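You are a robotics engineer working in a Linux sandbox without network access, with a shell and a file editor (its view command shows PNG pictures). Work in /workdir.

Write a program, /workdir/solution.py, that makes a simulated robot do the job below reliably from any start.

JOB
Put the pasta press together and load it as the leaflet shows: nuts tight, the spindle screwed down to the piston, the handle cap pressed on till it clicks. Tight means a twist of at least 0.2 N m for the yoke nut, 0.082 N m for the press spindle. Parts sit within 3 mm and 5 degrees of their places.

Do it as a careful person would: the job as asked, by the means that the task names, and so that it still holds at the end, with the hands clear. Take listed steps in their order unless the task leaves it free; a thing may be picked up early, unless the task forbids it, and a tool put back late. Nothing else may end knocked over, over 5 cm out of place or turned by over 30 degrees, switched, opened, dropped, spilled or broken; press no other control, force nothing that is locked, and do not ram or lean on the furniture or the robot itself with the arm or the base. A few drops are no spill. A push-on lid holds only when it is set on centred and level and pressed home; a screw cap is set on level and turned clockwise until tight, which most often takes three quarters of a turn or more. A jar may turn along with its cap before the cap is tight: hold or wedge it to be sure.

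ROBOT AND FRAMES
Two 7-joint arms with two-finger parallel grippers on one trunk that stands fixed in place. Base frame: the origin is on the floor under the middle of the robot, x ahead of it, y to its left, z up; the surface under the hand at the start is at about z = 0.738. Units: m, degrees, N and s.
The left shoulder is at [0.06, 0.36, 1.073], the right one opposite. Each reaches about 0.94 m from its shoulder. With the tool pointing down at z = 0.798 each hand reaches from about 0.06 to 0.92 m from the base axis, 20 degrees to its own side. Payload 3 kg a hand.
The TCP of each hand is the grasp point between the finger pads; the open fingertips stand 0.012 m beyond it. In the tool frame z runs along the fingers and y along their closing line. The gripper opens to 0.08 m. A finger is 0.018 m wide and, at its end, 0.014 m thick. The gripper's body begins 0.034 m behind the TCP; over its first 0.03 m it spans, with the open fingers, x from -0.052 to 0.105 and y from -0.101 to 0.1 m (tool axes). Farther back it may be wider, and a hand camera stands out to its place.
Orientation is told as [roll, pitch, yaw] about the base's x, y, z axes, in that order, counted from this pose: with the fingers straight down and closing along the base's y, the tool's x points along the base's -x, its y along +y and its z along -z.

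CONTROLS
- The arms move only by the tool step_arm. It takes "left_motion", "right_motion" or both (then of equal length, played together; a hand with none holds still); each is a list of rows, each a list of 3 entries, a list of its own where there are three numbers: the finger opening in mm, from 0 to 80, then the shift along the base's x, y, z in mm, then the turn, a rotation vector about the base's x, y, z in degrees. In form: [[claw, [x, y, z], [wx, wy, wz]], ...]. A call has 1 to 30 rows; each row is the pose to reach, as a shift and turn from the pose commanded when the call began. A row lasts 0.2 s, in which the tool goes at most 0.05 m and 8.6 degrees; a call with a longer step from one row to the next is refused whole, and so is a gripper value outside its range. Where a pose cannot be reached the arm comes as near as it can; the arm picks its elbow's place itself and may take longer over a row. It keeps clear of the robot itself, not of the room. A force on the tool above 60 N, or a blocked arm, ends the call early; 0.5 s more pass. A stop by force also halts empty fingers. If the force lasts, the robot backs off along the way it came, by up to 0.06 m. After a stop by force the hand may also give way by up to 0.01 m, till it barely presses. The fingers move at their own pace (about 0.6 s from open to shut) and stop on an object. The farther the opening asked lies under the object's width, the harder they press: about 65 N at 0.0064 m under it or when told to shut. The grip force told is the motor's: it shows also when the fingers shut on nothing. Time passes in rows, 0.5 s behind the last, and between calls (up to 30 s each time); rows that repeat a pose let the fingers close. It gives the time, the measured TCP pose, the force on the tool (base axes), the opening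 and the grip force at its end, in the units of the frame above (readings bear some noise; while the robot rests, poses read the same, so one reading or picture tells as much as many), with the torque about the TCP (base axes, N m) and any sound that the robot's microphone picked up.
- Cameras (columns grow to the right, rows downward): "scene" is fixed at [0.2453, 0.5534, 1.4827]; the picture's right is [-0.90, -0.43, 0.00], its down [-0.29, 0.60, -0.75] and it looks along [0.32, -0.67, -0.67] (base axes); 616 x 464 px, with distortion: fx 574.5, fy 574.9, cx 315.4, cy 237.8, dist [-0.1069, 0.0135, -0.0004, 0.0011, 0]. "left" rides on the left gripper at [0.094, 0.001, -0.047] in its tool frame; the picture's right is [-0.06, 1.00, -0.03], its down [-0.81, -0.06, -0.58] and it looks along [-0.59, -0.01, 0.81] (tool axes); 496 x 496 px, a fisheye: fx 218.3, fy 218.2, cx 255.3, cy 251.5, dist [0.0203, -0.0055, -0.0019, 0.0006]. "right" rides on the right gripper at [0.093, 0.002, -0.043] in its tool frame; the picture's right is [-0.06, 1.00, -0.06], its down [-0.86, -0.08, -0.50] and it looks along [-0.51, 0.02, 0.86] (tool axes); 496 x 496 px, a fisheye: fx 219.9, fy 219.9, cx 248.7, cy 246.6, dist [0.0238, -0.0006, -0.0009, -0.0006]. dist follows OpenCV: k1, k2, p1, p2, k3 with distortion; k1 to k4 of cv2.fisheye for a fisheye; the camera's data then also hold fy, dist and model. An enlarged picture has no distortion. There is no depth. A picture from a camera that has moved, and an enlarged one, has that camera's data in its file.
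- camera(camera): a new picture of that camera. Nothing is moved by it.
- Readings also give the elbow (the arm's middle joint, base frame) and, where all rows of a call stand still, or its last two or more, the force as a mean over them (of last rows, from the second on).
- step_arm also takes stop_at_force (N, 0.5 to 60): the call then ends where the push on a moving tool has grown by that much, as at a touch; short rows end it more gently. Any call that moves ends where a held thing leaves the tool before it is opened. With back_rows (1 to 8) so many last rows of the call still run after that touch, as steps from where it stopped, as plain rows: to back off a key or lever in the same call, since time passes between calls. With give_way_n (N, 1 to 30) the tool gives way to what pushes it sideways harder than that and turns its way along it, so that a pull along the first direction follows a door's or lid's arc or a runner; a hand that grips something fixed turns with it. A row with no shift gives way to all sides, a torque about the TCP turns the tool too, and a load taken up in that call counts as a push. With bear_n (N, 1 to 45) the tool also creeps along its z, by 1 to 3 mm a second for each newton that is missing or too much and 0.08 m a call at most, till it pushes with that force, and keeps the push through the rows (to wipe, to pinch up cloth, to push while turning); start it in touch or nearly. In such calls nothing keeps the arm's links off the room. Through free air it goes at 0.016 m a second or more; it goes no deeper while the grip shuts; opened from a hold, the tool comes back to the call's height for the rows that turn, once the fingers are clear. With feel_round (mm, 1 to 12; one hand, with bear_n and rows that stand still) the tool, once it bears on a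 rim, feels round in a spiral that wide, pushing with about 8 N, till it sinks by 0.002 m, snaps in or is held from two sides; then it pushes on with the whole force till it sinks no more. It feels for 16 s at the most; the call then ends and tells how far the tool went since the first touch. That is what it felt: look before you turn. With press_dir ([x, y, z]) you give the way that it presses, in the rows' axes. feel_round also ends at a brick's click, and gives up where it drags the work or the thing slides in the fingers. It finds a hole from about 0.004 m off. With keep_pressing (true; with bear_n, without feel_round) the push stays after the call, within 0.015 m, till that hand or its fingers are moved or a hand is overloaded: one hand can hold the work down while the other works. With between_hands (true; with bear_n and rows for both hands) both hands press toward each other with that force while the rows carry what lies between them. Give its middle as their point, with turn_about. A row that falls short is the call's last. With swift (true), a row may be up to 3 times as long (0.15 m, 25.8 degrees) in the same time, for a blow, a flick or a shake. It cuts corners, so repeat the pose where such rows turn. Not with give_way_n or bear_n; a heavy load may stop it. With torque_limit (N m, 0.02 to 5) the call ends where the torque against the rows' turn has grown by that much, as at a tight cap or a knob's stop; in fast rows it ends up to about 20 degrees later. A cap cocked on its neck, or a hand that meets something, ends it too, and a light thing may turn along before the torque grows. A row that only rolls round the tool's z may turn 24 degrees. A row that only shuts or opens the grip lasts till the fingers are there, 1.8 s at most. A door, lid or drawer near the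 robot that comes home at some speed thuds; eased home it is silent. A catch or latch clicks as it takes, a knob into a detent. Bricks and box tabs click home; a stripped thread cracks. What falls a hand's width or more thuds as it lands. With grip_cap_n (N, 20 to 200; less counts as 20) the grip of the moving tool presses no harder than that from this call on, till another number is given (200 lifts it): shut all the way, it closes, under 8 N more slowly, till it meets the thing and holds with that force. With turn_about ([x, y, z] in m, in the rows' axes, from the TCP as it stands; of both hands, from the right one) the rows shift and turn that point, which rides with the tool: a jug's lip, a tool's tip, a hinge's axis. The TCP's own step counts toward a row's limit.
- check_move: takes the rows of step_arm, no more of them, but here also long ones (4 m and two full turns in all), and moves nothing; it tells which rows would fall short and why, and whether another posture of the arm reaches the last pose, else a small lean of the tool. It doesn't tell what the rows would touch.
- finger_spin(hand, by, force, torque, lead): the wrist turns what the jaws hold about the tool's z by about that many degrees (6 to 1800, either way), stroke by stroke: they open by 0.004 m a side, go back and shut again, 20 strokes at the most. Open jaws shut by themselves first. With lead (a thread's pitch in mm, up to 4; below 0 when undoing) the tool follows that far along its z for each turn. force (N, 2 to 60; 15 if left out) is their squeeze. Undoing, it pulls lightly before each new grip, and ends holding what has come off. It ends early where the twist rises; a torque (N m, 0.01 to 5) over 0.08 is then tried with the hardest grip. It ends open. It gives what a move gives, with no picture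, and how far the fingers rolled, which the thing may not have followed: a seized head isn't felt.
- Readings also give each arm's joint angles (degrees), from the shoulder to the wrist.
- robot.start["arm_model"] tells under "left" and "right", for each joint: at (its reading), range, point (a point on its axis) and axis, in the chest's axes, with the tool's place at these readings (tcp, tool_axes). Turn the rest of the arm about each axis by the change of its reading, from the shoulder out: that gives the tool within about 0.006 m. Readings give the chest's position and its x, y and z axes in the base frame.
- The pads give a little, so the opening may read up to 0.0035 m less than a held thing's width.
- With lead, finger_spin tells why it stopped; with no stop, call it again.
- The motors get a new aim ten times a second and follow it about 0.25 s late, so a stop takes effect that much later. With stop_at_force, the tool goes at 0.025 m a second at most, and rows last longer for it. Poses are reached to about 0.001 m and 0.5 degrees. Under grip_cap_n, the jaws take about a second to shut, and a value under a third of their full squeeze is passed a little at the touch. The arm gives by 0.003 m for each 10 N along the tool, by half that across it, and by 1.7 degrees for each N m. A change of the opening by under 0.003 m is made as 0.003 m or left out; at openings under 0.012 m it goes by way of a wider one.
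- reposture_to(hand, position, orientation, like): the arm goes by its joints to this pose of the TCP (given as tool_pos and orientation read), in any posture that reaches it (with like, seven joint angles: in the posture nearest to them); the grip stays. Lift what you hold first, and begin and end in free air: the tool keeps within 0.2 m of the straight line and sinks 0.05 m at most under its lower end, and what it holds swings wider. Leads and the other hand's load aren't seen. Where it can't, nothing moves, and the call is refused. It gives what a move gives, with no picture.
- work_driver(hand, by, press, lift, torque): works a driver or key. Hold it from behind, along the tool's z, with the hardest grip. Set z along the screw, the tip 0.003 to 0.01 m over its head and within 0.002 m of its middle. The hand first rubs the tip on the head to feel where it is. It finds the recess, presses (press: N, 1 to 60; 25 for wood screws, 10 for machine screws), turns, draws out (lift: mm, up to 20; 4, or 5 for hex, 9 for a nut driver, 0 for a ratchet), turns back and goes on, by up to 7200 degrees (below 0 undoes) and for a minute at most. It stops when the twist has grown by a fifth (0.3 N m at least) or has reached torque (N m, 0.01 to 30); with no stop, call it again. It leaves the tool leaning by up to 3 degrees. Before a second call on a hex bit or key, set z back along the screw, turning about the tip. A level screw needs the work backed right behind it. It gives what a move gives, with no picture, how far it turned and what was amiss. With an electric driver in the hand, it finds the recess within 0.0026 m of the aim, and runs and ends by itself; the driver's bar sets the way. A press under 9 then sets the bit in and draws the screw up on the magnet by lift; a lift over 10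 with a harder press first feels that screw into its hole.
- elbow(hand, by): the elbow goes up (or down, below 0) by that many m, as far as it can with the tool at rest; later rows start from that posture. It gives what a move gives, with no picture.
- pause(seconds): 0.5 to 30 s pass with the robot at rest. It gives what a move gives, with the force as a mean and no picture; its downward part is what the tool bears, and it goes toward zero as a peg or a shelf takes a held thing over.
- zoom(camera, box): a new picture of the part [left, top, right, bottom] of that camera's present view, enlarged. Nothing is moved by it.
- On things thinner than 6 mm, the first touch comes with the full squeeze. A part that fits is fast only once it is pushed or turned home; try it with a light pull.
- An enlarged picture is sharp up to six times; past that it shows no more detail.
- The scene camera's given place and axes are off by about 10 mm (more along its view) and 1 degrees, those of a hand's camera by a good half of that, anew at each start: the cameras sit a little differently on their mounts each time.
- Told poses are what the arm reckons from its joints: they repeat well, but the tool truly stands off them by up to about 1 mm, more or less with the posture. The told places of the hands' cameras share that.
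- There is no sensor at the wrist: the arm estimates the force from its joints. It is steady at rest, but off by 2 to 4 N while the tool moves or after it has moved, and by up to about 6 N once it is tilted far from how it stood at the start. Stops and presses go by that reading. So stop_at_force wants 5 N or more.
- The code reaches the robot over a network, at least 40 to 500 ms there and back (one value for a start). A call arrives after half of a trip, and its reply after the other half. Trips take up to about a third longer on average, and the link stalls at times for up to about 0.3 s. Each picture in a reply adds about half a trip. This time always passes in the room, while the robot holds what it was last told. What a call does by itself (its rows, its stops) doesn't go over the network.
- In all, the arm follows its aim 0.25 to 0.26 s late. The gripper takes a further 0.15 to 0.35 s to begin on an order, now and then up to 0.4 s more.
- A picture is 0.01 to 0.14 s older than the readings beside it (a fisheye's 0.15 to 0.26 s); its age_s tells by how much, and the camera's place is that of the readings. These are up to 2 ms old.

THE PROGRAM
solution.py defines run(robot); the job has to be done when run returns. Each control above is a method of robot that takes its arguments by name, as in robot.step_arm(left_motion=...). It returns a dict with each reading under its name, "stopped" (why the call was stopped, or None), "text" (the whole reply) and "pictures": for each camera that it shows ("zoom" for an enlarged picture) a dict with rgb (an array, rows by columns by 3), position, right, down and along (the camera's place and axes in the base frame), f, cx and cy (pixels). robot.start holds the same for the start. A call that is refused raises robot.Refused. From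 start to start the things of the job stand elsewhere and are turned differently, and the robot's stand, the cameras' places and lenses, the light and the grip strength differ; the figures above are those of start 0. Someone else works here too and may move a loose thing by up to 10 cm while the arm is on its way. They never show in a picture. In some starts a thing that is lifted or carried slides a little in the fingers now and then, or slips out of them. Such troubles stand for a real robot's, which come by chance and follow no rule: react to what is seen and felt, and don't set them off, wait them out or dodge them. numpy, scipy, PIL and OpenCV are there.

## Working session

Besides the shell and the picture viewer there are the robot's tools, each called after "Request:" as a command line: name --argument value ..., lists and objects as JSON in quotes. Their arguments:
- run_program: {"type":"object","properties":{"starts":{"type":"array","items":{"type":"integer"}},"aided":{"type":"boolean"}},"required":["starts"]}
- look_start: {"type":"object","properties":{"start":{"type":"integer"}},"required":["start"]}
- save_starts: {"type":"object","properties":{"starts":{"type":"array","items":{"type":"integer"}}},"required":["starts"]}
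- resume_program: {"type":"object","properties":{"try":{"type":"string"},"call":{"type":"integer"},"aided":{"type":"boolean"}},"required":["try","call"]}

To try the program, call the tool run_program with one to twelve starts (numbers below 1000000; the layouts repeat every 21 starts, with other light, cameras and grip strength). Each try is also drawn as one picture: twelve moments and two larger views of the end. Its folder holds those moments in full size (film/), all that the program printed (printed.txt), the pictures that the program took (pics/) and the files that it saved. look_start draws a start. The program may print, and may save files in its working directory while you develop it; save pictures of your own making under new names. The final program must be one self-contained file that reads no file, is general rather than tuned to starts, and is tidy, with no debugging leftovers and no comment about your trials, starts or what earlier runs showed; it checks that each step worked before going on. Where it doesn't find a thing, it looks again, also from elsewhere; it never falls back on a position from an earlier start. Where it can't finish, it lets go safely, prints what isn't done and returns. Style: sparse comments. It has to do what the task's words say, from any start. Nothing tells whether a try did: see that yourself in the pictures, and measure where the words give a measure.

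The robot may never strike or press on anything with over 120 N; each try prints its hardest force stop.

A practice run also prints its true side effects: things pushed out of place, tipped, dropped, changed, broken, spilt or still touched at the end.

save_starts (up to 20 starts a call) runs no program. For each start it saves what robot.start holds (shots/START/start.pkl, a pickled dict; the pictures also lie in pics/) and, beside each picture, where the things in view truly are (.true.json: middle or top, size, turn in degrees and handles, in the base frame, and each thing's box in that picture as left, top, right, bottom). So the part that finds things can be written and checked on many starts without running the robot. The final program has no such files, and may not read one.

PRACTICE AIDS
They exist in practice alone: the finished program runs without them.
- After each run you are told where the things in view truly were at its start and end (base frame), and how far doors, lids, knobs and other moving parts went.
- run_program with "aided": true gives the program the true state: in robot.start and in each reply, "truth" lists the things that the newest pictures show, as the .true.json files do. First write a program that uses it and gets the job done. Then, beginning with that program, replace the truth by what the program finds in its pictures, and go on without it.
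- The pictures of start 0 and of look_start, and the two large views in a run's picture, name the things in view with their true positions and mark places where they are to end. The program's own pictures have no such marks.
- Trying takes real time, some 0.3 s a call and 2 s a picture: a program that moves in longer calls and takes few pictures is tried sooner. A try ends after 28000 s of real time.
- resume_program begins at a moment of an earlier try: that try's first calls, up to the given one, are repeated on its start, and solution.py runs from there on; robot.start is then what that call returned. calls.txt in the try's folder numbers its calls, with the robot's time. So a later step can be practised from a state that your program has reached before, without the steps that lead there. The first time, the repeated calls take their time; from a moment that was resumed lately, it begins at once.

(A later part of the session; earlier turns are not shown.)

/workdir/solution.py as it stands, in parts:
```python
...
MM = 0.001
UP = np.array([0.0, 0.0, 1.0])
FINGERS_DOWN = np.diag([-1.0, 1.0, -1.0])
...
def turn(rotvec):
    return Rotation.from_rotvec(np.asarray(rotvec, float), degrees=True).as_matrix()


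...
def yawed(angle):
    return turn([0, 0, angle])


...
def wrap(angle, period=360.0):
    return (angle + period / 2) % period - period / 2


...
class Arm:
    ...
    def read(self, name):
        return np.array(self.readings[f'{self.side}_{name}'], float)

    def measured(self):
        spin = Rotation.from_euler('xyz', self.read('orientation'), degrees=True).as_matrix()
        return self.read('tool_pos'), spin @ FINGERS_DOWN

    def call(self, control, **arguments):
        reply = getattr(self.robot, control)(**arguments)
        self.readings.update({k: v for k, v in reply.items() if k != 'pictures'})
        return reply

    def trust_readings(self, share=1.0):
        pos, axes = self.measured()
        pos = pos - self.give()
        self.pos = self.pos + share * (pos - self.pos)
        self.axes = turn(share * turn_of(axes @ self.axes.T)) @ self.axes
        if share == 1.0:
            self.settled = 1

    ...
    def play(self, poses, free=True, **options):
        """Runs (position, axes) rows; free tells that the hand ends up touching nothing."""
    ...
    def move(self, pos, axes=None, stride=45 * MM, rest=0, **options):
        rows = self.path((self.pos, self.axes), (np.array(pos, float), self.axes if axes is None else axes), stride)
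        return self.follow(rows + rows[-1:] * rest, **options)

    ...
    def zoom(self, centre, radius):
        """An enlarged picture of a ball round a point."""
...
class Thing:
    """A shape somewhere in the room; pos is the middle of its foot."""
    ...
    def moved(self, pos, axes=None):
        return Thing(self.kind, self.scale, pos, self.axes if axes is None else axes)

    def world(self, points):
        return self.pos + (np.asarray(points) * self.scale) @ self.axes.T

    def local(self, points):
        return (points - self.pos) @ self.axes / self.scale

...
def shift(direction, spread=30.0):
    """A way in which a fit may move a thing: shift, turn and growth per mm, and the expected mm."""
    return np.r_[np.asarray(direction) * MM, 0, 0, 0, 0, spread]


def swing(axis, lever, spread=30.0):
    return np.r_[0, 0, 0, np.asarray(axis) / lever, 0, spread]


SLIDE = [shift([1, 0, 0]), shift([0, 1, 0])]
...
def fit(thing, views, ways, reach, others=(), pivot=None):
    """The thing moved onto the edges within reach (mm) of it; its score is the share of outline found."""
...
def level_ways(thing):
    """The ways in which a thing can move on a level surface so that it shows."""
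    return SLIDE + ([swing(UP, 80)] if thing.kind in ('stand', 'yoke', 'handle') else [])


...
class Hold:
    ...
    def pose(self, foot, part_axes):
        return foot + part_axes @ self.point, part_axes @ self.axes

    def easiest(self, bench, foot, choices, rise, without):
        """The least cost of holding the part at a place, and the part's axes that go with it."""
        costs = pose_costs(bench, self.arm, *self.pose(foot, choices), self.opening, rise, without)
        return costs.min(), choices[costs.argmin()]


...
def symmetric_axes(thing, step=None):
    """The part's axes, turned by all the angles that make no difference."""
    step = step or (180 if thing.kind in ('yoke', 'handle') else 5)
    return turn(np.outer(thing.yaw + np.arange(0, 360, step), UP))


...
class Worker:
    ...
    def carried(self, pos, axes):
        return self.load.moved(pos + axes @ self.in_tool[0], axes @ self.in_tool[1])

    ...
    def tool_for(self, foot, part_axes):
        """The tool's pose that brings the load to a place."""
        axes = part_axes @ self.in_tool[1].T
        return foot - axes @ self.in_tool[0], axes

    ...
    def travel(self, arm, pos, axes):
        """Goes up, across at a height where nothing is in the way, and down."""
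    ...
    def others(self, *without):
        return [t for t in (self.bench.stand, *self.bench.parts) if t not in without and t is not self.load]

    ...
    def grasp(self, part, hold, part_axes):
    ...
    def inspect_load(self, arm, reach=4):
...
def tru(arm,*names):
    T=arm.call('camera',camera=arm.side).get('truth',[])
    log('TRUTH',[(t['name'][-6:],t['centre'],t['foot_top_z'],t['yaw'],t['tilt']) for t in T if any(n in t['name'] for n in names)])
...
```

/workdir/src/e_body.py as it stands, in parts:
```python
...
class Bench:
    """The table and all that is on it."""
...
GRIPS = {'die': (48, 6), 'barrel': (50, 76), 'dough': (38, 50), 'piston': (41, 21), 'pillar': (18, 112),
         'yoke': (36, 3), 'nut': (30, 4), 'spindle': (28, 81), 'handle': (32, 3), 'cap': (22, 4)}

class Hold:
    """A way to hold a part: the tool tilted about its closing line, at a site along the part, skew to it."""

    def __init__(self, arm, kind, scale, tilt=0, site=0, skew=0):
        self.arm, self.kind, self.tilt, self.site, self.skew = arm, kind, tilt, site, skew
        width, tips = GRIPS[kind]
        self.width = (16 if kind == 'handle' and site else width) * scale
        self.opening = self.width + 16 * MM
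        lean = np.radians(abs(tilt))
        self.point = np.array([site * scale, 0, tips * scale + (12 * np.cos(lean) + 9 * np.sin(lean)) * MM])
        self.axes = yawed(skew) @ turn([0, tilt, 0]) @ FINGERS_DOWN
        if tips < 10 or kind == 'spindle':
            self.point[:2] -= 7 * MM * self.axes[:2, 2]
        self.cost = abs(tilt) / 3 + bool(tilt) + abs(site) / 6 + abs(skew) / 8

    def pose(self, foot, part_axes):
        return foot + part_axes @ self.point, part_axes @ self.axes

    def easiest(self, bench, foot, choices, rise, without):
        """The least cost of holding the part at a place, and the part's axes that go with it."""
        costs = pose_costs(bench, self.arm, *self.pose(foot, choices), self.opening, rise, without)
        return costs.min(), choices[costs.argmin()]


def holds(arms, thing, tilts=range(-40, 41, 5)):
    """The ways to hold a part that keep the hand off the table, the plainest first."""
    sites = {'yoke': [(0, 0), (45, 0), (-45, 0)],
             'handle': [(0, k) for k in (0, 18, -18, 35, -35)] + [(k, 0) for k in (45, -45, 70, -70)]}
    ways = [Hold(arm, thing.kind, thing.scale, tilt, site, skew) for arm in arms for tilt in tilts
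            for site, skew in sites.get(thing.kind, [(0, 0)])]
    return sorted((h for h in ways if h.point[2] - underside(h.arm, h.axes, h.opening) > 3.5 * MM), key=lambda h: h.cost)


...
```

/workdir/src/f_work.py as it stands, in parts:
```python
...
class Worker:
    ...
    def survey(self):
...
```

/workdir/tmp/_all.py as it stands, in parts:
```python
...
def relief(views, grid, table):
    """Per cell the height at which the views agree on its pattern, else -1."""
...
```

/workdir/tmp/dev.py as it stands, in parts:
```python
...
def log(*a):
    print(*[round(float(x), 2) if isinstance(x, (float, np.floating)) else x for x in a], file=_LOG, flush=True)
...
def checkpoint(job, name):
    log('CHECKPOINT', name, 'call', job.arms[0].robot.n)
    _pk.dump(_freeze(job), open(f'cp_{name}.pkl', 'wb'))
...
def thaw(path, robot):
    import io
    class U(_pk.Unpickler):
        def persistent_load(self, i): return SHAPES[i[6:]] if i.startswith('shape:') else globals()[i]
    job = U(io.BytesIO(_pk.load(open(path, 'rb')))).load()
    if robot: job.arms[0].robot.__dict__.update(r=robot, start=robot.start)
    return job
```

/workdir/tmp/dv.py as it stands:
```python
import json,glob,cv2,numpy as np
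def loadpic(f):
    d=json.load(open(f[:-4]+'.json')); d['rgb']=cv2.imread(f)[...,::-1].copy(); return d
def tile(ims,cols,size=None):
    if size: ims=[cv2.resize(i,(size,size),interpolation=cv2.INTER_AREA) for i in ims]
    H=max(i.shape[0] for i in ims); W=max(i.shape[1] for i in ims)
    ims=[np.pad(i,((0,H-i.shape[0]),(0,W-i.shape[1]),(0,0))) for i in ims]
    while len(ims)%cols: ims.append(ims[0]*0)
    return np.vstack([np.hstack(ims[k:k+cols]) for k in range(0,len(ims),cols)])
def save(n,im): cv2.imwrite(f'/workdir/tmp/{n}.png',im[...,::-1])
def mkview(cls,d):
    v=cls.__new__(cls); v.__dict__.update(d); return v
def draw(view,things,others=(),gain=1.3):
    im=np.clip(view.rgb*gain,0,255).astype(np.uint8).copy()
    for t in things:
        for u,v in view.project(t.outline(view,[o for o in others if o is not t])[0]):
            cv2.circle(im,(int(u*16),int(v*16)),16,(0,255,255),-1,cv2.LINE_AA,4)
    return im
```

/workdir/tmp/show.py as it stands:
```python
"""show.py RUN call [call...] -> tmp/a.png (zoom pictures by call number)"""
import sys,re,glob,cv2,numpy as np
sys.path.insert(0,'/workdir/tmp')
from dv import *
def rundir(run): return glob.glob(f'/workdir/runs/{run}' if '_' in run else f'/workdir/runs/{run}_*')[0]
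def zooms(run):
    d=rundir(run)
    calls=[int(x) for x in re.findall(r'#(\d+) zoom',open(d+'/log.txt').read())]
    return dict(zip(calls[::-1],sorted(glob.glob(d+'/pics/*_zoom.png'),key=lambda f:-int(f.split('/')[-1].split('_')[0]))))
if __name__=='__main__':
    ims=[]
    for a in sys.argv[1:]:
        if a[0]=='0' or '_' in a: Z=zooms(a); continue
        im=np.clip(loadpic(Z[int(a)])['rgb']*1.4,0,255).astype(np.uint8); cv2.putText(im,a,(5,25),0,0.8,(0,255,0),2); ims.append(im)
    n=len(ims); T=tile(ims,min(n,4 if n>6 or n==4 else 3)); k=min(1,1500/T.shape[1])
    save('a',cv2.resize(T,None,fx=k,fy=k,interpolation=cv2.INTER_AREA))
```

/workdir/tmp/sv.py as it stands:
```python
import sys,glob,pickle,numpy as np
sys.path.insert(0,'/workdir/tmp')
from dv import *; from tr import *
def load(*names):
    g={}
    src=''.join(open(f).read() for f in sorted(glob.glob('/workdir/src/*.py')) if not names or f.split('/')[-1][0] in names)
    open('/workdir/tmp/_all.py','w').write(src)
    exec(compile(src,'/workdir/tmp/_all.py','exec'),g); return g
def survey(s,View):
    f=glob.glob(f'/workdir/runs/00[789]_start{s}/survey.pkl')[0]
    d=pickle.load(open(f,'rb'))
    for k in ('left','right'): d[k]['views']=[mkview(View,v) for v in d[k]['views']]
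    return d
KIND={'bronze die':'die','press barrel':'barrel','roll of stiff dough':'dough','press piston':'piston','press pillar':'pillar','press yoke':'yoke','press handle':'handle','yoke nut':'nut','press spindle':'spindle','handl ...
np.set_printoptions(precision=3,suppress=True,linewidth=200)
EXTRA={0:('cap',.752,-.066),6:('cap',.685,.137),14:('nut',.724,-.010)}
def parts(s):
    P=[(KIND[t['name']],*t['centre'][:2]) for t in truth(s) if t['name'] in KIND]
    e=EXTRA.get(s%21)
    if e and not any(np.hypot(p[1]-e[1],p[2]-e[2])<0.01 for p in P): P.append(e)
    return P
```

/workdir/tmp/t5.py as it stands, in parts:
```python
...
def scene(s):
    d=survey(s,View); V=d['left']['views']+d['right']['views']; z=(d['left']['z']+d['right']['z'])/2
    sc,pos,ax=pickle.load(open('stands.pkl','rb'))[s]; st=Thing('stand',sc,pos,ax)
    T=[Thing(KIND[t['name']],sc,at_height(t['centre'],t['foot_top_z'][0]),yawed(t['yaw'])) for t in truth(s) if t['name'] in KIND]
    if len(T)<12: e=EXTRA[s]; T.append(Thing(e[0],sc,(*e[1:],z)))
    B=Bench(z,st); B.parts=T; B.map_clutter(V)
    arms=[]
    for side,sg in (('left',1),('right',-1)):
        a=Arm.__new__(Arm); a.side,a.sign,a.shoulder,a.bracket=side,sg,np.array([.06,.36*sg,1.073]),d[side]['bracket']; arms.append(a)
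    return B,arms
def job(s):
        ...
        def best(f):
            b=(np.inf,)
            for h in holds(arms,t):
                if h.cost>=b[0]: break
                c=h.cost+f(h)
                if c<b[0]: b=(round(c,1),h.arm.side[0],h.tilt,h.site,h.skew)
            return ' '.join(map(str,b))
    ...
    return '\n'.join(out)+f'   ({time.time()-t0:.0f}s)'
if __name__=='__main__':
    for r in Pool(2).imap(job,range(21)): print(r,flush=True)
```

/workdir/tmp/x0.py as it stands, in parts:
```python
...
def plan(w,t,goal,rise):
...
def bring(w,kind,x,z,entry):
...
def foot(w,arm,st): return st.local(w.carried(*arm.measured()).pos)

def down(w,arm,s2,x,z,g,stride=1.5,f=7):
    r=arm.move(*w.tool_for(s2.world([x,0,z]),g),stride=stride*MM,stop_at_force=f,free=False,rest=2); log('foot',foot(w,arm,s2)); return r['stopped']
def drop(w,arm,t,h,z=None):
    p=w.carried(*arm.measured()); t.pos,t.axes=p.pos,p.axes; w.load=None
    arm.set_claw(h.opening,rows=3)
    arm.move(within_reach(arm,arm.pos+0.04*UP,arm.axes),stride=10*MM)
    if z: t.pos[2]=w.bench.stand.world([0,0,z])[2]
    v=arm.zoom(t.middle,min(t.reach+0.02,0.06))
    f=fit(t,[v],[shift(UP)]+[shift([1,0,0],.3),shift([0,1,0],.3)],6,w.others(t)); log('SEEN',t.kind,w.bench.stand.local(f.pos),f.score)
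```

View /workdir/tmp/a.png

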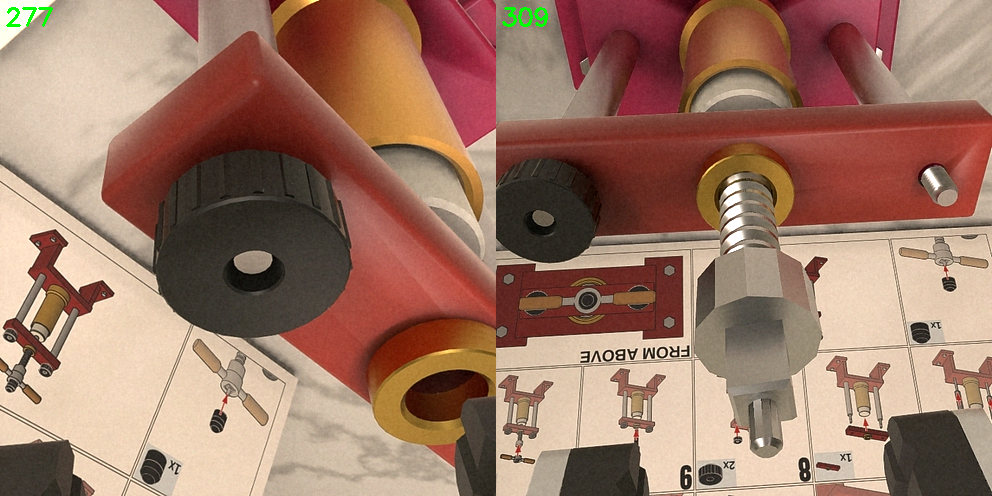

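```bash
cd /workdir
python - <<'EOF'
s=open('tmp/x3.py').read()
open('tmp/x0.py','a').write(s[:s.index('def run')])
EOF
cat > tmp/x3.py <<'EOF'
def run(robot):
    w=thaw('/workdir/runs/021_start4/cp_spindle.pkl',robot)
    sp=[t for t in w.bench.parts if t.kind=='spindle'][0]; arm=w.arms[1]; st=w.bench.stand
    sp.pos=st.world([0,0,198.5]); sp.axes=np.eye(3)
    v=arm.zoom(sp.world([0,0,104]),0.026)
    s1=fit(sp,[v],SLIDE+[shift(UP,0.5)],3)
    F=[fit(s1.moved(s1.pos,yawed(y)),[v],[swing(UP,8,1)],1) for y in range(0,90,6)]
    log([(round(f.yaw,1),round(f.score,2)) for f in F]); f=max(F,key=lambda f:f.score); sp.axes=f.axes; log(st.local(f.pos))
    t=[t for t in w.bench.parts if t.kind=='handle'][0]
    goal=Thing('handle',st.scale,st.world([0,0,297]),yawed(st.yaw+wrap(f.yaw-st.yaw,90)))
    h,a,g=plan(w,t,goal,0.035); arm=h.arm
    w.grasp(t,h,a); arm.move(arm.pos+0.06*UP,stride=6*MM)
    w.travel(arm,*w.tool_for(st.world([0,0,333]),g))
    V=w.inspect_load(arm); V.append(arm.zoom(st.world([0,0,320]),0.04)); V.append(arm.zoom(st.world([0,0,80]),0.09))
    s2=fit(st,V,level_ways(st),2,w.others(st)+[w.carried(*arm.measured())]); log('stand',(s2.pos-st.pos)/MM,s2.yaw-st.yaw,s2.score)
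    s3=fit(sp,V,SLIDE,2,w.others(sp)+[w.carried(*arm.measured())]); log('sp',(s3.pos-sp.pos)/MM,s3.score)
    arm.move(*w.tool_for(s2.world([0,0,327]),g),rest=2)
    down(w,arm,s2,0,290,g,1); tru(arm,'handle','spindle'); drop(w,arm,t,h); tru(arm,'handle','spindle'); checkpoint(w,'handle')
    arm,t,h,g,s2=bring(w,'cap',0,314,322)
    down(w,arm,s2,0,305,g,1); tru(arm,'cap'); arm.zoom(st.world([0,0,320]),0.04); checkpoint(w,'capon')
    for f in (12,20,28,36,44):
        arm.play([(arm.pos,arm.axes)]*8,bear_n=f,free=False); log('foot',foot(w,arm,s2)); tru(arm,'cap')
    arm.play([(arm.pos,arm.axes)]*4,free=False)
    drop(w,arm,t,h); tru(arm,'handle','spindle')
EOF
cat src/*.py tmp/dev.py tmp/x0.py tmp/x3.py > solution.py
```

```text
(no output)
```

Request:
resume_program --try "021_start4" --call 309 --aided true

```text
start 4: the program crashed; ended at 834 s after 27 calls; force stops 0; side effects: none; picture: runs/022_start4/film.png
truly, at the start (base frame, m): bronze die middle [0.556, -0.15, 0.745], turned 106.0 degrees; press barrel middle [0.639, -0.226, 0.785], turned 109.0 degrees; roll of stiff dough middle [0.667, 0.124, 0.771], turned -93.0 degrees; press piston middle [0.577, -0.085, 0.756], turned 50.0 degrees; press pillar middle [0.823, -0.198, 0.812], turned -21.0 degrees; press pillar middle [0.836, -0.283, 0.812], turned 77.0 degrees; press yoke middle [0.724, -0.351, 0.75], turned -108.0 degrees; press handle middle [0.818, 0.143, 0.745], turned 1.0 degrees; yoke nut middle [0.469, -0.335, 0.745], turned 102.0 degrees; yoke nut middle [0.878, -0.39, 0.745], turned -128.0 degrees; press spindle middle [0.801, -0.315, 0.808], turned -70.0 degrees; handle cap middle [0.615, 0.128, 0.747], turned 128.0 degrees
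truly, at the end (base frame, m): press barrel middle [0.731, -0.12, 0.862], turned 89.0 degrees; press piston middle [0.731, -0.12, 0.909], turned 85.0 degrees; press pillar middle [0.735, -0.063, 0.877], turned -82.0 degrees; press pillar middle [0.724, -0.177, 0.877], turned 81.0 degrees; press yoke middle [0.73, -0.121, 0.953], turned -95.0 degrees; press handle middle [0.728, -0.123, 1.04], turned -79.0 degrees; yoke nut middle [0.725, -0.178, 0.965], turned -59.0 degrees; yoke nut middle [0.878, -0.39, 0.745], turned -128.0 degrees; press spindle middle [0.73, -0.121, 0.986], turned -172.0 degrees; handle cap middle [0.615, 0.128, 0.747], turned 128.0 degrees; pasta press leaflet middle [1.007, -0.144, 0.873], turned -95.0 degrees; peg board middle [0.827, -0.27, 0.758], turned -95.0 degrees
Traceback (most recent call last):
  File "solution.py", line 1191, in run
    arm,t,h,g,s2=bring(w,'cap',0,314,322)
                 ~~~~~^^^^^^^^^^^^^^^^^^^
  File "solution.py", line 1141, in bring
    h,a,g=plan(w,t,goal,(entry-z+8)*st.scale); arm=h.arm
          ~~~~^^^^^^^^^^^^^^^^^^^^^^^^^^^^^^^
  File "solution.py", line 1135, in plan
    log('PLAN',t.kind,b[0],b[1].arm.side,b[1].tilt,heading(b[2][:,0]),heading(b[3][:,0]))
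                           ~^^^
IndexError: tuple index out of range
```

```bash
cd /workdir && W=330 tmp/lg 022_start4 | sed "s/TRUTH//; s/[()',]//g"; grep zoom runs/022_start4/log.txt | tr -d '\n'
```

```text
[2.1 0.41 7.3 0.45 9.9 0.44 16.1 0.39 22.8 0.34 29.4 0.3 36.1 0.28 42.0 0.29 47.7 0.29 54.0 0.29 60.0 0.29 66.7 0.3 72.2 0.32 78.7 0.36 84.5 0.36]
[0.33 -0.52 198.51]
PLAN handle 20.69 left -20 1.6 -82.65
 #311 t796 r 22r c43 [-399.1 -380.2 92.7] -> [330.6 -499.2 1156.1] F [0.1 -1.6 -0.4] Mz 0.08 o 42.9 g 0.0 
 #312 t801 l 22r c80 [485.1 -358.7 -120.7] -> [815. 141. 1029.3] F [-1.4 -0.5 -0.6] Mz 0.04 o 79.9 g 0.0 
 #313 t803 l 7r c80 [0. 0. -241.5] -> [815.1 141.2 788.1] F [0.3 1.1 -0.3] Mz 0.12 o 79.9 g 0.1 
sight handle [0.32 -0.04 0. ] -0.49 0.53
 #317 t807 l 4r c47 [0.3 -0. -0.1] -> [815.1 141.3 787.6] F [0.4 1. -1.2] Mz 0.09 o 47.0 g 0.0 
 #318 t809 l 8r c47 [0. -0. -33.] -> [815.1 141.1 754.7] F [0.1 -0.2 -1.2] Mz 0.09 o 47.0 g 0.1 
 #319 t811 l 5r c0 [0. 0. 0.] -> [815.1 141. 754.5] F [0.1 -0.3 -1. ] Mz 0.1 o 23.3 g 44.5 
opening 23.3 30.57
 #320 t814 l 12r c0 [0. 0. 60.] -> [814.8 141.2 814.7] F [-0.3 -1. -3.9] Mz 0.06 o 23.3 g 43.8 
 #321 t819 l 22r c0 [-79.7 -237.3 277.8] -> [735.7 -96.3 1092.7] F [0.9 0. -2.8] Mz -0.02 o 22.9 g 44.1 
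 #322 t820 l 4r c0 [-7.3 -21.5 -20. ] -> [727.9 -118. 1072.2] F [0.3 -0.5 -2.6] Mz 0.03 o 22.9 g 44.0 
in hand handle [1.87 -0.02 1.08] [-0. 2.39 -0. ] 0.16
stand [-0.73 -0.53 0. ] -0.04 0.5
sp [-1.2 1.23 0. ] 0.11
 #329 t825 l 3r c0 [-0.4 -1. -4.1] -> [727.7 -118.5 1068. ] F [0.4 -0.9 -3.1] Mz 0.13 o 22.9 g 44.0 
 #330 t829 l 22r c0 [0. -0. -21.6] S7 -> [727.6 -118.4 1056.3] F [-0.8 -1.2 -1.1] Mz 0.17 o 22.9 g 43.7 TOUCH
foot [0.43 0.25 314.24]
 [handle [0.73 -0.123 1.044] [1.035 1.052] -64.0 0 pindle [0.73 -0.121 0.986] [0.927 1.045] -172.0 0 le cap [0.615 0.128 0.747] [0.738 0.757] 128.0 0]
 #332 t830 l 3r c47 [0. 0. 0.] -> [727.6 -118.4 1056.3] F [-0.3 -1.2 -1.3] Mz 0.16 o 47.0 g 0.0 
 #333 t832 l 7r c47 [0. 0. 40.] -> [727.6 -118.2 1096.4] F [-0.6 -2.2 -3.6] Mz 0.17 o 47.0 g 0.1 
SEEN handle [-0.18 0.98 315.98] 0.13
 [handle [0.728 -0.123 1.04] [1.008 1.071] -79.0 22 pindle [0.73 -0.121 0.986] [0.927 1.045] -172.0 0 le cap [0.615 0.128 0.747] [0.738 0.757] 128.0 0]
CHECKPOINT handle call 336
  #310 zoom  #316 zoom  #325 zoom  #326 zoom  #327 zoom  #328 zoom  #335 zoom
```

```bash
cd /workdir && python tmp/show.py 022 310 316 325 326 327 335
```

```text
(no output)
```

View /workdir/tmp/a.png

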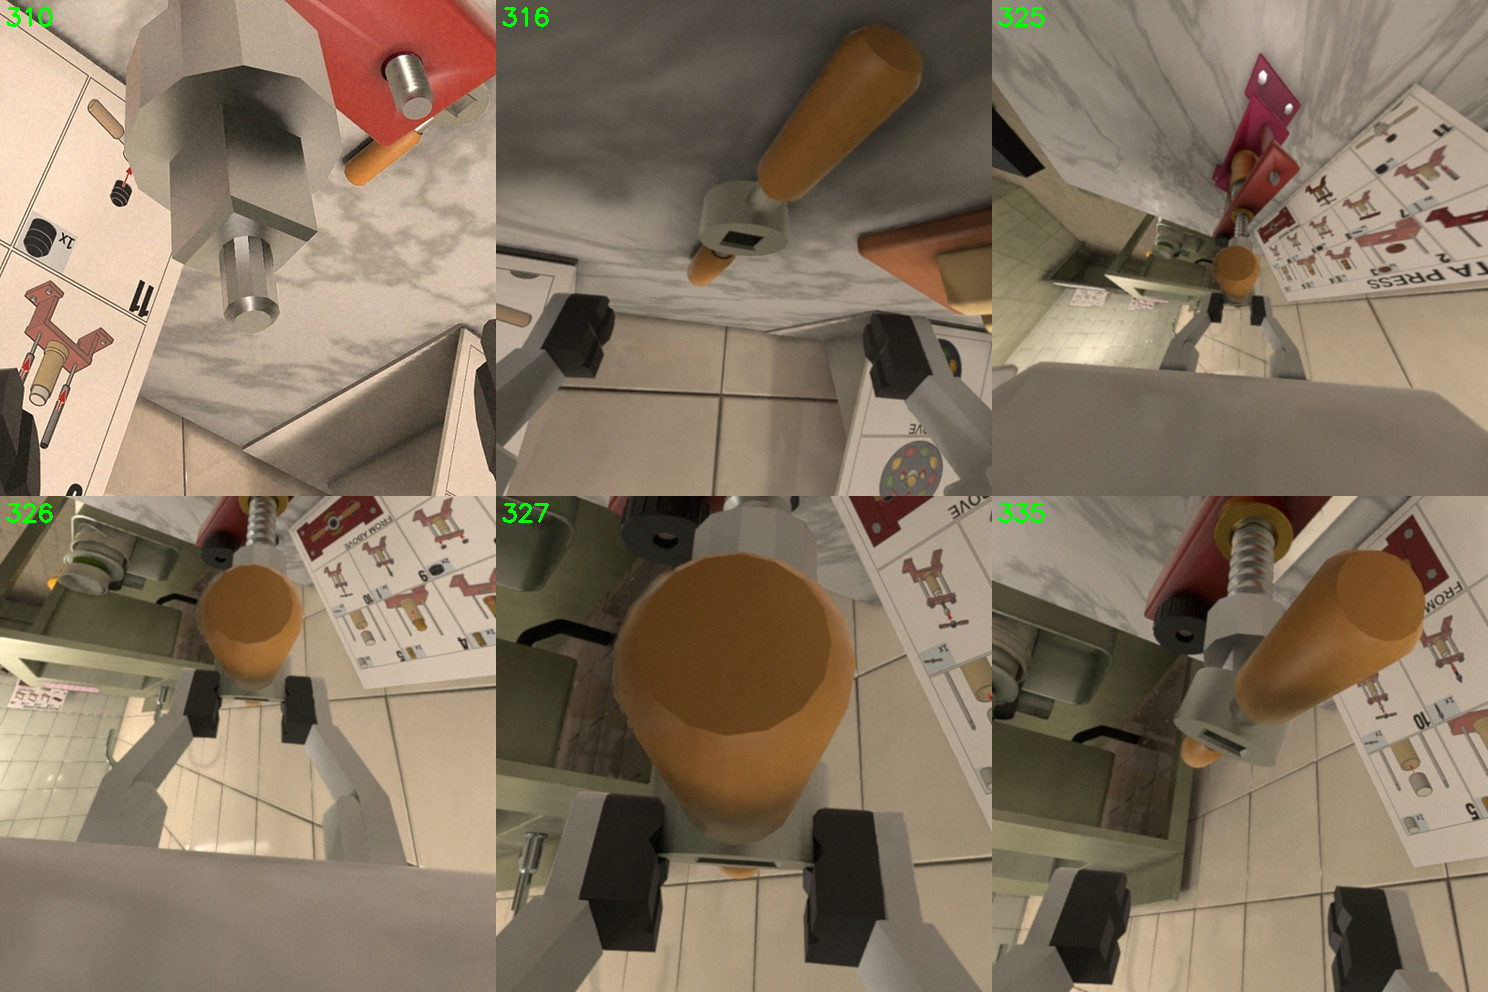

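```bash
cd /workdir
python - <<'EOF'
import re
s=open('src/e_body.py').read()
s=s.replace("'handle': (32, 3)","'handle': (24, 3)")
s=s.replace("""    \"\"\"A way to hold a part: the tool tilted about its closing line, at a site along the part, skew to it.\"\"\"

    def __init__(self, arm, kind, scale, tilt=0, site=0, skew=0):
        self.arm, self.kind, self.tilt, self.site, self.skew = arm, kind, tilt, site, skew""","""    \"\"\"A way to hold a part: the tool tilted about its closing line, at a site along the part.\"\"\"

    def __init__(self, arm, kind, scale, tilt=0, site=0):
        self.arm, self.kind, self.tilt, self.site = arm, kind, tilt, site""")
s=s.replace("self.axes = yawed(skew) @ turn([0, tilt, 0]) @ FINGERS_DOWN","self.axes = turn([0, tilt, 0]) @ FINGERS_DOWN")
s=s.replace(" + abs(site) / 6 + abs(skew) / 8"," + abs(site) / 6")
s=s.replace("""    sites = {'yoke': [(0, 0), (45, 0), (-45, 0)],
             'handle': [(0, k) for k in (0, 18, -18, 35, -35)] + [(k, 0) for k in (45, -45, 70, -70)]}
    ways = [Hold(arm, thing.kind, thing.scale, tilt, site, skew) for arm in arms for tilt in tilts
            for site, skew in sites.get(thing.kind, [(0, 0)])]""","""    sites = {'yoke': (0, 45, -45), 'handle': (0, 45, -45, 70, -70)}
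    ways = [Hold(arm, thing.kind, thing.scale, tilt, site) for arm in arms for tilt in tilts
            for site in sites.get(thing.kind, [0])]""")
open('src/e_body.py','w').write(s)
EOF
cat src/*.py tmp/dev.py tmp/x0.py tmp/x3.py > solution.py
```

```text
(no output)
```

Request:
resume_program --try "021_start4" --call 309 --aided true

```text
start 4: the program ran to its end; ended at 899 s after 67 calls; force stops 0; side effects: the hand isn't clear of press handle; picture: runs/023_start4/film.png
truly, at the start (base frame, m): bronze die middle [0.556, -0.15, 0.745], turned 106.0 degrees; press barrel middle [0.639, -0.226, 0.785], turned 109.0 degrees; roll of stiff dough middle [0.667, 0.124, 0.771], turned -93.0 degrees; press piston middle [0.577, -0.085, 0.756], turned 50.0 degrees; press pillar middle [0.823, -0.198, 0.812], turned -21.0 degrees; press pillar middle [0.836, -0.283, 0.812], turned 77.0 degrees; press yoke middle [0.724, -0.351, 0.75], turned -108.0 degrees; press handle middle [0.818, 0.143, 0.745], turned 1.0 degrees; yoke nut middle [0.469, -0.335, 0.745], turned 102.0 degrees; yoke nut middle [0.878, -0.39, 0.745], turned -128.0 degrees; press spindle middle [0.801, -0.315, 0.808], turned -70.0 degrees; handle cap middle [0.615, 0.128, 0.747], turned 128.0 degrees
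truly, at the end (base frame, m): press barrel middle [0.731, -0.12, 0.862], turned 89.0 degrees; press piston middle [0.731, -0.12, 0.909], turned 85.0 degrees; press pillar middle [0.735, -0.063, 0.877], turned -82.0 degrees; press pillar middle [0.724, -0.177, 0.877], turned 81.0 degrees; press yoke middle [0.73, -0.121, 0.953], turned -95.0 degrees; press handle middle [0.73, -0.121, 1.028], turned -82.0 degrees; yoke nut middle [0.725, -0.178, 0.965], turned -59.0 degrees; yoke nut middle [0.878, -0.39, 0.745], turned -128.0 degrees; press spindle middle [0.73, -0.121, 0.986], turned -172.0 degrees; handle cap middle [0.73, -0.121, 1.046], turned 108.0 degrees; pasta press leaflet middle [1.007, -0.144, 0.873], turned -95.0 degrees; peg board middle [0.827, -0.27, 0.758], turned -95.0 degrees
```

```bash
cd /workdir && W=330 tmp/lg 023_start4 | sed "s/TRUTH//; s/[()',]//g" | grep -v c80; grep zoom runs/023_start4/log.txt | tr -d '\n'
```

```text
[2.0 0.41 7.3 0.45 9.9 0.45 15.7 0.39 22.9 0.34 29.2 0.31 36.2 0.3 42.2 0.29 47.5 0.29 54.0 0.29 60.1 0.3 66.7 0.3 72.7 0.32 78.4 0.35 84.7 0.36]
[0.3 -0.66 198.51]
PLAN handle 20.74 left -10 1.6 -82.67
 #311 t796 r 22r c43 [-399.1 -380.2 92.7] -> [331. -499.9 1156.7] F [0.5 -2.2 0.5] Mz 0.1 o 42.9 g 0.0 
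sight handle [0.14 0.01 0. ] -0.35 0.41
 #317 t806 l 4r c31 [0.2 0.3 0.1] -> [772.9 140.7 787.4] F [0.3 -1.1 -1.7] Mz 0.14 o 31.8 g 0.0 
 #318 t809 l 8r c31 [0.1 0.1 -34. ] -> [773.1 140.6 753.6] F [-0.9 -1.4 -1.9] Mz 0.16 o 31.8 g 0.0 
 #319 t811 l 5r c0 [0. 0. 0.] -> [773.1 140.5 753.7] F [-0.6 -1.9 -1.8] Mz 0.15 o 13.7 g 44.1 
opening 13.7 15.29
 #320 t814 l 12r c0 [0. 0. 60.] -> [773. 140.4 813.7] F [0.5 -1. -3.6] Mz 0.04 o 13.7 g 44.1 
 #321 t819 l 22r c0 [-48.6 -211.1 278.2] -> [724.2 -69.4 1092.1] F [0.6 0. -2.6] Mz -0.01 o 13.7 g 43.8 
 #322 t820 l 3r c0 [-1.3 -6.1 -20. ] -> [723.2 -76.2 1072.2] F [0.5 0.5 -1.6] Mz 0.08 o 13.7 g 43.9 
in hand handle [0.19 -0.13 0.22] [0. 0.11 -0. ] 0.2
stand [-0.61 0.82 0. ] -0.16 0.44
sp [0.06 -2.91 0. ] 0.4
 #329 t824 l 3r c0 [-0.5 0.7 -5.6] -> [723. -75. 1066.] F [1. -0.3 -1.7] Mz 0.07 o 13.7 g 44.1 
 #330 t829 l 22r c0 [-0. -0. -21.6] S7 -> [723.3 -76.7 1044.3] F [2.1 -4.6 -1.1] Mz 0.26 o 13.7 g 43.8 
 #331 t833 l 16r c0 [-0. -0. -13.7] S7 -> [723.3 -76.9 1035.4] F [3.1 -6.9 3.9] Mz 0.28 o 13.7 g 43.9 
foot [-1.58 -0.78 295.09]
 [handle [0.729 -0.121 1.028] [1.018 1.039] -82.0 2 pindle [0.73 -0.121 0.986] [0.927 1.045] -172.0 0 le cap [0.615 0.128 0.747] [0.738 0.757] 128.0 0]
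 #333 t835 l 3r c31 [0. 0. 0.] -> [723.3 -76.9 1035.4] F [0.2 -2.1 -1.6] Mz 0.14 o 30.7 g 0.0 
 #334 t837 l 7r c31 [0. 0. 40.] -> [722.8 -75.4 1070.8] F [1.1 -2. -3.1] Mz 0.01 o 30.7 g 0.1 
SEEN handle [-0.8 0.01 296.2 ] 0.47
 [handle [0.73 -0.121 1.028] [1.02 1.036] -82.0 0 pindle [0.73 -0.121 0.986] [0.927 1.045] -172.0 0 le cap [0.615 0.128 0.747] [0.738 0.757] 128.0 0]
CHECKPOINT handle call 337
PLAN cap 5.01 right 0 85.0 65.24
 #338 t844 l 22r c31 [-392.8 575.4 79.2] -> [329.8 500. 1150.2] F [1. -0.4 -2.7] Mz -0.13 o 30.7 g 0.1 
 #339 t845 l 2r c31 [0.1 0. -0.1] -> [330.1 500.1 1150.3] F [1.5 -0.2 -3. ] Mz -0.11 o 30.7 g 0.0 
sight cap [-0.01 1.88 0. ] 0.0 0.55
 #345 t857 r 4r c37 [-0. 2. 0.2] -> [614.9 130.3 791.1] F [-1. -0.1 -0.9] Mz -0.15 o 37.0 g 0.1 
 #346 t859 r 8r c37 [0.1 -0. -38.2] -> [615.5 130.2 753.6] F [-1.4 -0.7 -0.5] Mz 0.1 o 37.0 g 0.0 
 #347 t861 r 5r c0 [0. 0. 0.] -> [615.5 130.2 753.8] F [-1.4 -0.5 0. ] Mz 0.11 o 20.0 g 43.2 
opening 20.0 21.02
 #348 t864 r 12r c0 [0. 0. 60.] -> [615.2 130.6 813.4] F [-0.7 -0.7 -0.3] Mz -0.02 o 20.0 g 43.8 
 #349 t869 r 22r c0 [114.3 -250.4 259.6] -> [729.4 -119.9 1073.6] F [-0.7 -2. -0.2] Mz -0.14 o 20.0 g 44.2 
in hand cap [-0.15 -0.03 -0.32] [0. 0.07 -0. ] 0.46
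stand [0.1 -0.19 0. ] 0.12 0.57
 #355 t873 r 3r c0 [0. -0.4 -6.2] -> [729.7 -120.5 1066.8] F [-0.7 -0.8 0. ] Mz -0.06 o 20.0 g 44.0 
 #356 t878 r 22r c0 [-0. 0. -22.] S7 -> [730. -119.3 1053.4] F [-1.8 -1.9 0.7] Mz -0.04 o 20.0 g 43.9 TOUCH
foot [1.23 -0.41 313.94]
 [le cap [0.73 -0.121 1.047] [1.037 1.056] 109.0 0]
CHECKPOINT capon call 359
 #360 t881 r 8r c0 [0. 0. 0.] {bear_n: 12} -> [730.2 -119.2 1052.3] F [-0.2 0. 11.5] Mz -0.01 o 20.0 g 44.2 {heard: snap}
foot [1.44 -0.61 312.79]
 [le cap [0.73 -0.121 1.046] [1.036 1.055] 108.0 0]
 #362 t884 r 8r c0 [0. 0. 0.] {bear_n: 20} -> [730.2 -119.1 1052.3] F [-2.1 -1.2 20.6] Mz -0.06 o 20.0 g 44.6 
foot [1.54 -0.63 312.79]
 [le cap [0.73 -0.121 1.046] [1.036 1.055] 108.0 0]
 #364 t886 r 8r c0 [0. 0. 0.] {bear_n: 28} -> [730.2 -119.1 1052.3] F [-3.4 -1.8 28.3] Mz -0.07 o 20.0 g 44.3 
foot [1.55 -0.67 312.79]
 [le cap [0.73 -0.121 1.046] [1.036 1.055] 108.0 1]
 #366 t888 r 8r c0 [0. 0. 0.] {bear_n: 36} -> [730.2 -119.1 1052.3] F [-5.1 -2.8 36.1] Mz -0.06 o 20.0 g 44.0 
foot [1.6 -0.72 312.79]
 [le cap [0.73 -0.121 1.046] [1.036 1.055] 108.0 0]
 #368 t890 r 8r c0 [0. 0. 0.] {bear_n: 44} -> [730.3 -119. 1052.2] F [-7.1 -3.9 43.9] Mz -0.04 o 20.0 g 44.3 
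foot [1.75 -0.89 312.69]
 [le cap [0.73 -0.121 1.046] [1.036 1.055] 108.0 0]
 #370 t892 r 4r c0 [0. 0. 0.] -> [730.3 -119. 1052.2] F [-7.3 -3.8 44.1] Mz -0.04 o 20.0 g 43.9 
 #371 t894 r 3r c37 [0. 0. 0.] -> [730.2 -119. 1052.3] F [-0.9 -2.4 0.8] Mz 0.0 o 37.0 g 0.0 
 #372 t896 r 7r c37 [0. 0. 40.] -> [729.7 -119.8 1065.1] F [-0.8 -2.2 -2.2] Mz 0.03 o 37.0 g 0.1 
SEEN cap [1.54 -1.02 312.67] 0.51
 [handle [0.73 -0.121 1.028] [1.02 1.036] -82.0 0 pindle [0.73 -0.121 0.986] [0.927 1.045] -172.0 0 le cap [0.73 -0.121 1.046] [1.036 1.055] 108.0 0]
  #310 zoom  #316 zoom  #325 zoom  #326 zoom  #327 zoom  #328 zoom  #336 zoom  #344 zoom  #352 zoom  #353 zoom  #354 zoom  #359 zoom  #375 zoom
```

```bash
cd /workdir
cat > tmp/x3.py <<'EOF'
def run(robot):
    w=thaw('/workdir/runs/021_start4/cp_spindle.pkl',robot)
    arm=w.arms[1]; st=w.bench.stand
    for kind,x,z,T in (('spindle',0,198.5,(0.1,0.12,0.15,0.2,0.25,0.3,0.4,0.5,0.7)),('nut',-60,230.5,(0.3,0.35,0.4,0.5,0.6,0.8,1.0,1.3))):
        t=[t for t in w.bench.parts if t.kind==kind and t.pos[2]>0.85][0]; t.pos=st.world([x,0,z])
        h=Hold(arm,kind,st.scale); c,a=h.easiest(w.bench,t.pos,symmetric_axes(t),0.03,[t])
        p,ax=h.pose(t.pos,a); arm.claw=h.opening
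        w.travel(arm,p+0.05*UP,ax); arm.move(p,ax,stride=10*MM,rest=3)
        for q in T:
            r=arm.call('finger_spin',hand=arm.side,by=60,lead=0.5,torque=q); arm.trust_readings(); arm.claw=float(arm.read('opening')); tru(arm,kind)
            log(arm.read('orientation')); arm.move(p,ax,rest=2)
            if r.get('heard'): break
        arm.move(p+0.06*UP,stride=10*MM)
EOF
cat src/*.py tmp/dev.py tmp/x0.py tmp/x3.py > solution.py
```

```text
(no output)
```

Request:
resume_program --try "021_start4" --call 309 --aided true

```text
start 4: the program ran to its end; ended at 1112 s after 58 calls; force stops 0; side effects: none; picture: runs/024_start4/film.png
truly, at the start (base frame, m): bronze die middle [0.556, -0.15, 0.745], turned 106.0 degrees; press barrel middle [0.639, -0.226, 0.785], turned 109.0 degrees; roll of stiff dough middle [0.667, 0.124, 0.771], turned -93.0 degrees; press piston middle [0.577, -0.085, 0.756], turned 50.0 degrees; press pillar middle [0.823, -0.198, 0.812], turned -21.0 degrees; press pillar middle [0.836, -0.283, 0.812], turned 77.0 degrees; press yoke middle [0.724, -0.351, 0.75], turned -108.0 degrees; press handle middle [0.818, 0.143, 0.745], turned 1.0 degrees; yoke nut middle [0.469, -0.335, 0.745], turned 102.0 degrees; yoke nut middle [0.878, -0.39, 0.745], turned -128.0 degrees; press spindle middle [0.801, -0.315, 0.808], turned -70.0 degrees; handle cap middle [0.615, 0.128, 0.747], turned 128.0 degrees
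truly, at the end (base frame, m): press barrel middle [0.731, -0.12, 0.862], turned 89.0 degrees; press piston middle [0.731, -0.12, 0.909], turned 85.0 degrees; press pillar middle [0.735, -0.063, 0.877], turned -82.0 degrees; press pillar middle [0.724, -0.177, 0.877], turned 81.0 degrees; press yoke middle [0.729, -0.121, 0.953], turned -94.0 degrees; press handle middle [0.818, 0.143, 0.745], turned 1.0 degrees; yoke nut middle [0.725, -0.178, 0.965], turned -62.0 degrees; yoke nut middle [0.878, -0.39, 0.745], turned -128.0 degrees; press spindle middle [0.729, -0.121, 0.986], turned -172.0 degrees; handle cap middle [0.615, 0.128, 0.747], turned 128.0 degrees; peg board middle [0.827, -0.27, 0.758], turned -95.0 degrees; pasta press leaflet middle [1.007, -0.144, 0.873], turned -95.0 degrees
```

```bash
cd /workdir && W=330 tmp/lg 024_start4 | sed "s/TRUTH//; s/[()',]//g; s/-> .*Mz//; s/the twist at the wrist rose to the torque asked for/TQ/; s/ke nut .0.878.*//" | grep -v " [0-9]*r c\|TEXT" | paste - - -
```

```text
 #312 t809 r finger_spin {by: 60 lead: 0.5 torque: 0.1}  0.01 o 41.4 g 0.1 {stopped: TQ fingers rolled: 1.0 strokes: 2}	 [pindle [0.73 -0.121 0.986] [0.927 1.045] -169.0 0]	[0. 0. 65.3]
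 #315 t824 r finger_spin {by: 60 lead: 0.5 torque: 0.12}  0.1 o 41.1 g 0.1 {stopped: TQ fingers rolled: 2.0 strokes: 2}	 [pindle [0.73 -0.121 0.986] [0.927 1.045] -171.0 0]	[-0.1 -0.1 58.1]
 #318 t840 r finger_spin {by: 60 lead: 0.5 torque: 0.15}  0.1 o 41.8 g 0.1 {stopped: TQ fingers rolled: 13.0 strokes: 2}	 [pindle [0.73 -0.121 0.986] [0.927 1.045] -172.0 0]	[-0.1 -0.2 52.2]
 #321 t855 r finger_spin {by: 60 lead: 0.5 torque: 0.2}  0.06 o 41.8 g 0.0 {stopped: TQ fingers rolled: 1.0 strokes: 2}	 [pindle [0.73 -0.121 0.986] [0.927 1.045] -173.0 0]	[0. -0.2 51.8]
 #324 t871 r finger_spin {by: 60 lead: 0.5 torque: 0.25}  -0.06 o 41.8 g 0.1 {stopped: TQ fingers rolled: 2.0 strokes: 2}	 [pindle [0.73 -0.121 0.986] [0.927 1.045] -172.0 0]	[-0.1 -0.2 51.1]
 #327 t888 r finger_spin {by: 60 lead: 0.5 torque: 0.3}  0.05 o 41.8 g 0.1 {stopped: TQ fingers rolled: 2.0 strokes: 2}	 [pindle [0.73 -0.121 0.986] [0.927 1.045] -172.0 0]	[-0.1 -0.2 49.8]
 #330 t907 r finger_spin {by: 60 lead: 0.5 torque: 0.4}  0.06 o 41.4 g 0.1 {fingers rolled: 60.0 strokes: 2}	 [pindle [0.73 -0.121 0.986] [0.927 1.045] -173.0 0]	[0. -0.4 4.9]
 #333 t918 r finger_spin {by: 60 lead: 0.5 torque: 0.5}  0.05 o 41.4 g 0.2 {fingers rolled: 60.0 strokes: 1}	 [pindle [0.73 -0.121 0.986] [0.927 1.045] -173.0 0]	[-0.2 0.2 7.2]
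 #336 t929 r finger_spin {by: 60 lead: 0.5 torque: 0.7}  0.04 o 41.4 g 0.1 {fingers rolled: 60.0 strokes: 1}	 [pindle [0.73 -0.121 0.986] [0.927 1.045] -173.0 0]	[0. -0.3 6.9]
 #343 t964 r finger_spin {by: 60 lead: 0.5 torque: 0.3}  0.06 o 44.4 g 0.0 {stopped: TQ fingers rolled: 18.0 strokes: 2}	 [ke nut [0.725 -0.178 0.965] [0.957 0.973] -60.0 0]	[0.1 0.3 -82.6]
 #346 t987 r finger_spin {by: 60 lead: 0.5 torque: 0.35}  0.11 o 43.3 g 0.0 {stopped: TQ fingers rolled: 18.0 strokes: 2}	 [ke nut [0.725 -0.178 0.965] [0.957 0.973] -61.0 0]	[0.1 0. -84.2]
 #349 t1021 r finger_spin {by: 60 lead: 0.5 torque: 0.4}  0.04 o 43.7 g 0.1 {fingers rolled: 60.0 strokes: 3}	 [ke nut [0.725 -0.178 0.965] [0.957 0.973] -62.0 0]	[0.2 -0.2 -69.1]
 #352 t1046 r finger_spin {by: 60 lead: 0.5 torque: 0.5}  0.05 o 79.9 g 0.1 TOUCH	 [ke nut [0.725 -0.178 0.965] [0.957 0.973] -62.0 0 	[0.6 1.2 -31.2]
 #355 t1097 r finger_spin {by: 60 lead: 0.5 torque: 0.6}  -0.11 o 0.0 g 0.0 {stopped: the grip shut on nothing fingers rolled: 30.0 strokes: 1}	 [ke nut [0.725 -0.178 0.965] [0.957 0.973] -62.0 0 	[-0.6 0.3 -30.5]
 #358 t1102 r finger_spin {by: 60 lead: 0.5 torque: 0.8}  -0.03 o 0.0 g 0.1 {stopped: the jaws are shut and hold nothing}	 [ke nut [0.725 -0.178 0.965] [0.957 0.973] -62.0 0]	[0. -0.1 -62.5]
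 #361 t1106 r finger_spin {by: 60 lead: 0.5 torque: 1.0}  -0.05 o 0.0 g 0.1 {stopped: the jaws are shut and hold nothing}	 [ke nut [0.725 -0.178 0.965] [0.957 0.973] -62.0 0]	[-0.3 0.1 -62.5]
 #364 t1109 r finger_spin {by: 60 lead: 0.5 torque: 1.3}  0.0 o 0.0 g 0.1 {stopped: the jaws are shut and hold nothing}	 [ke nut [0.725 -0.178 0.965] [0.957 0.973] -62.0 0]	[-0.3 0.1 -62.5]
```

```bash
cd /workdir
cd tmp && sed -i 's/,h.site,h.skew)/,h.site)/' t5.py && cat > t6.py <<'EOF'
from t5 import *
import t5
def one(s):
    cv2.setNumThreads(1)
    d=survey(s,View); V=d['left']['views']+d['right']['views']; z=(d['left']['z']+d['right']['z'])/2
    sc,pos,ax=pickle.load(open('stands.pkl','rb'))[s]; st=Thing('stand',sc,pos,ax)
    B=Bench(z,st)
    return relief(V,B.grid,z)
if __name__=='__main__':
    R=Pool(2).map(one,range(21)); pickle.dump(R,open('reliefs.pkl','wb'))
    ims=[]
    for s in (0,2,4,8,12,15,18,20):
        h=R[s]; im=cv2.applyColorMap(np.clip(h/0.27*255,0,255).astype(np.uint8),cv2.COLORMAP_JET)[...,::-1].copy(); im[h<0]=0; im[h==0]=90
        im=im[::-1,::-1].copy(); cv2.putText(im,str(s),(5,200),0,0.7,(255,255,255),2); ims.append(im)
    save('a',tile(ims,4))
EOF
time python t6.py
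```

```text
real	0m40.925s
user	1m5.748s
sys	0m2.584s
```

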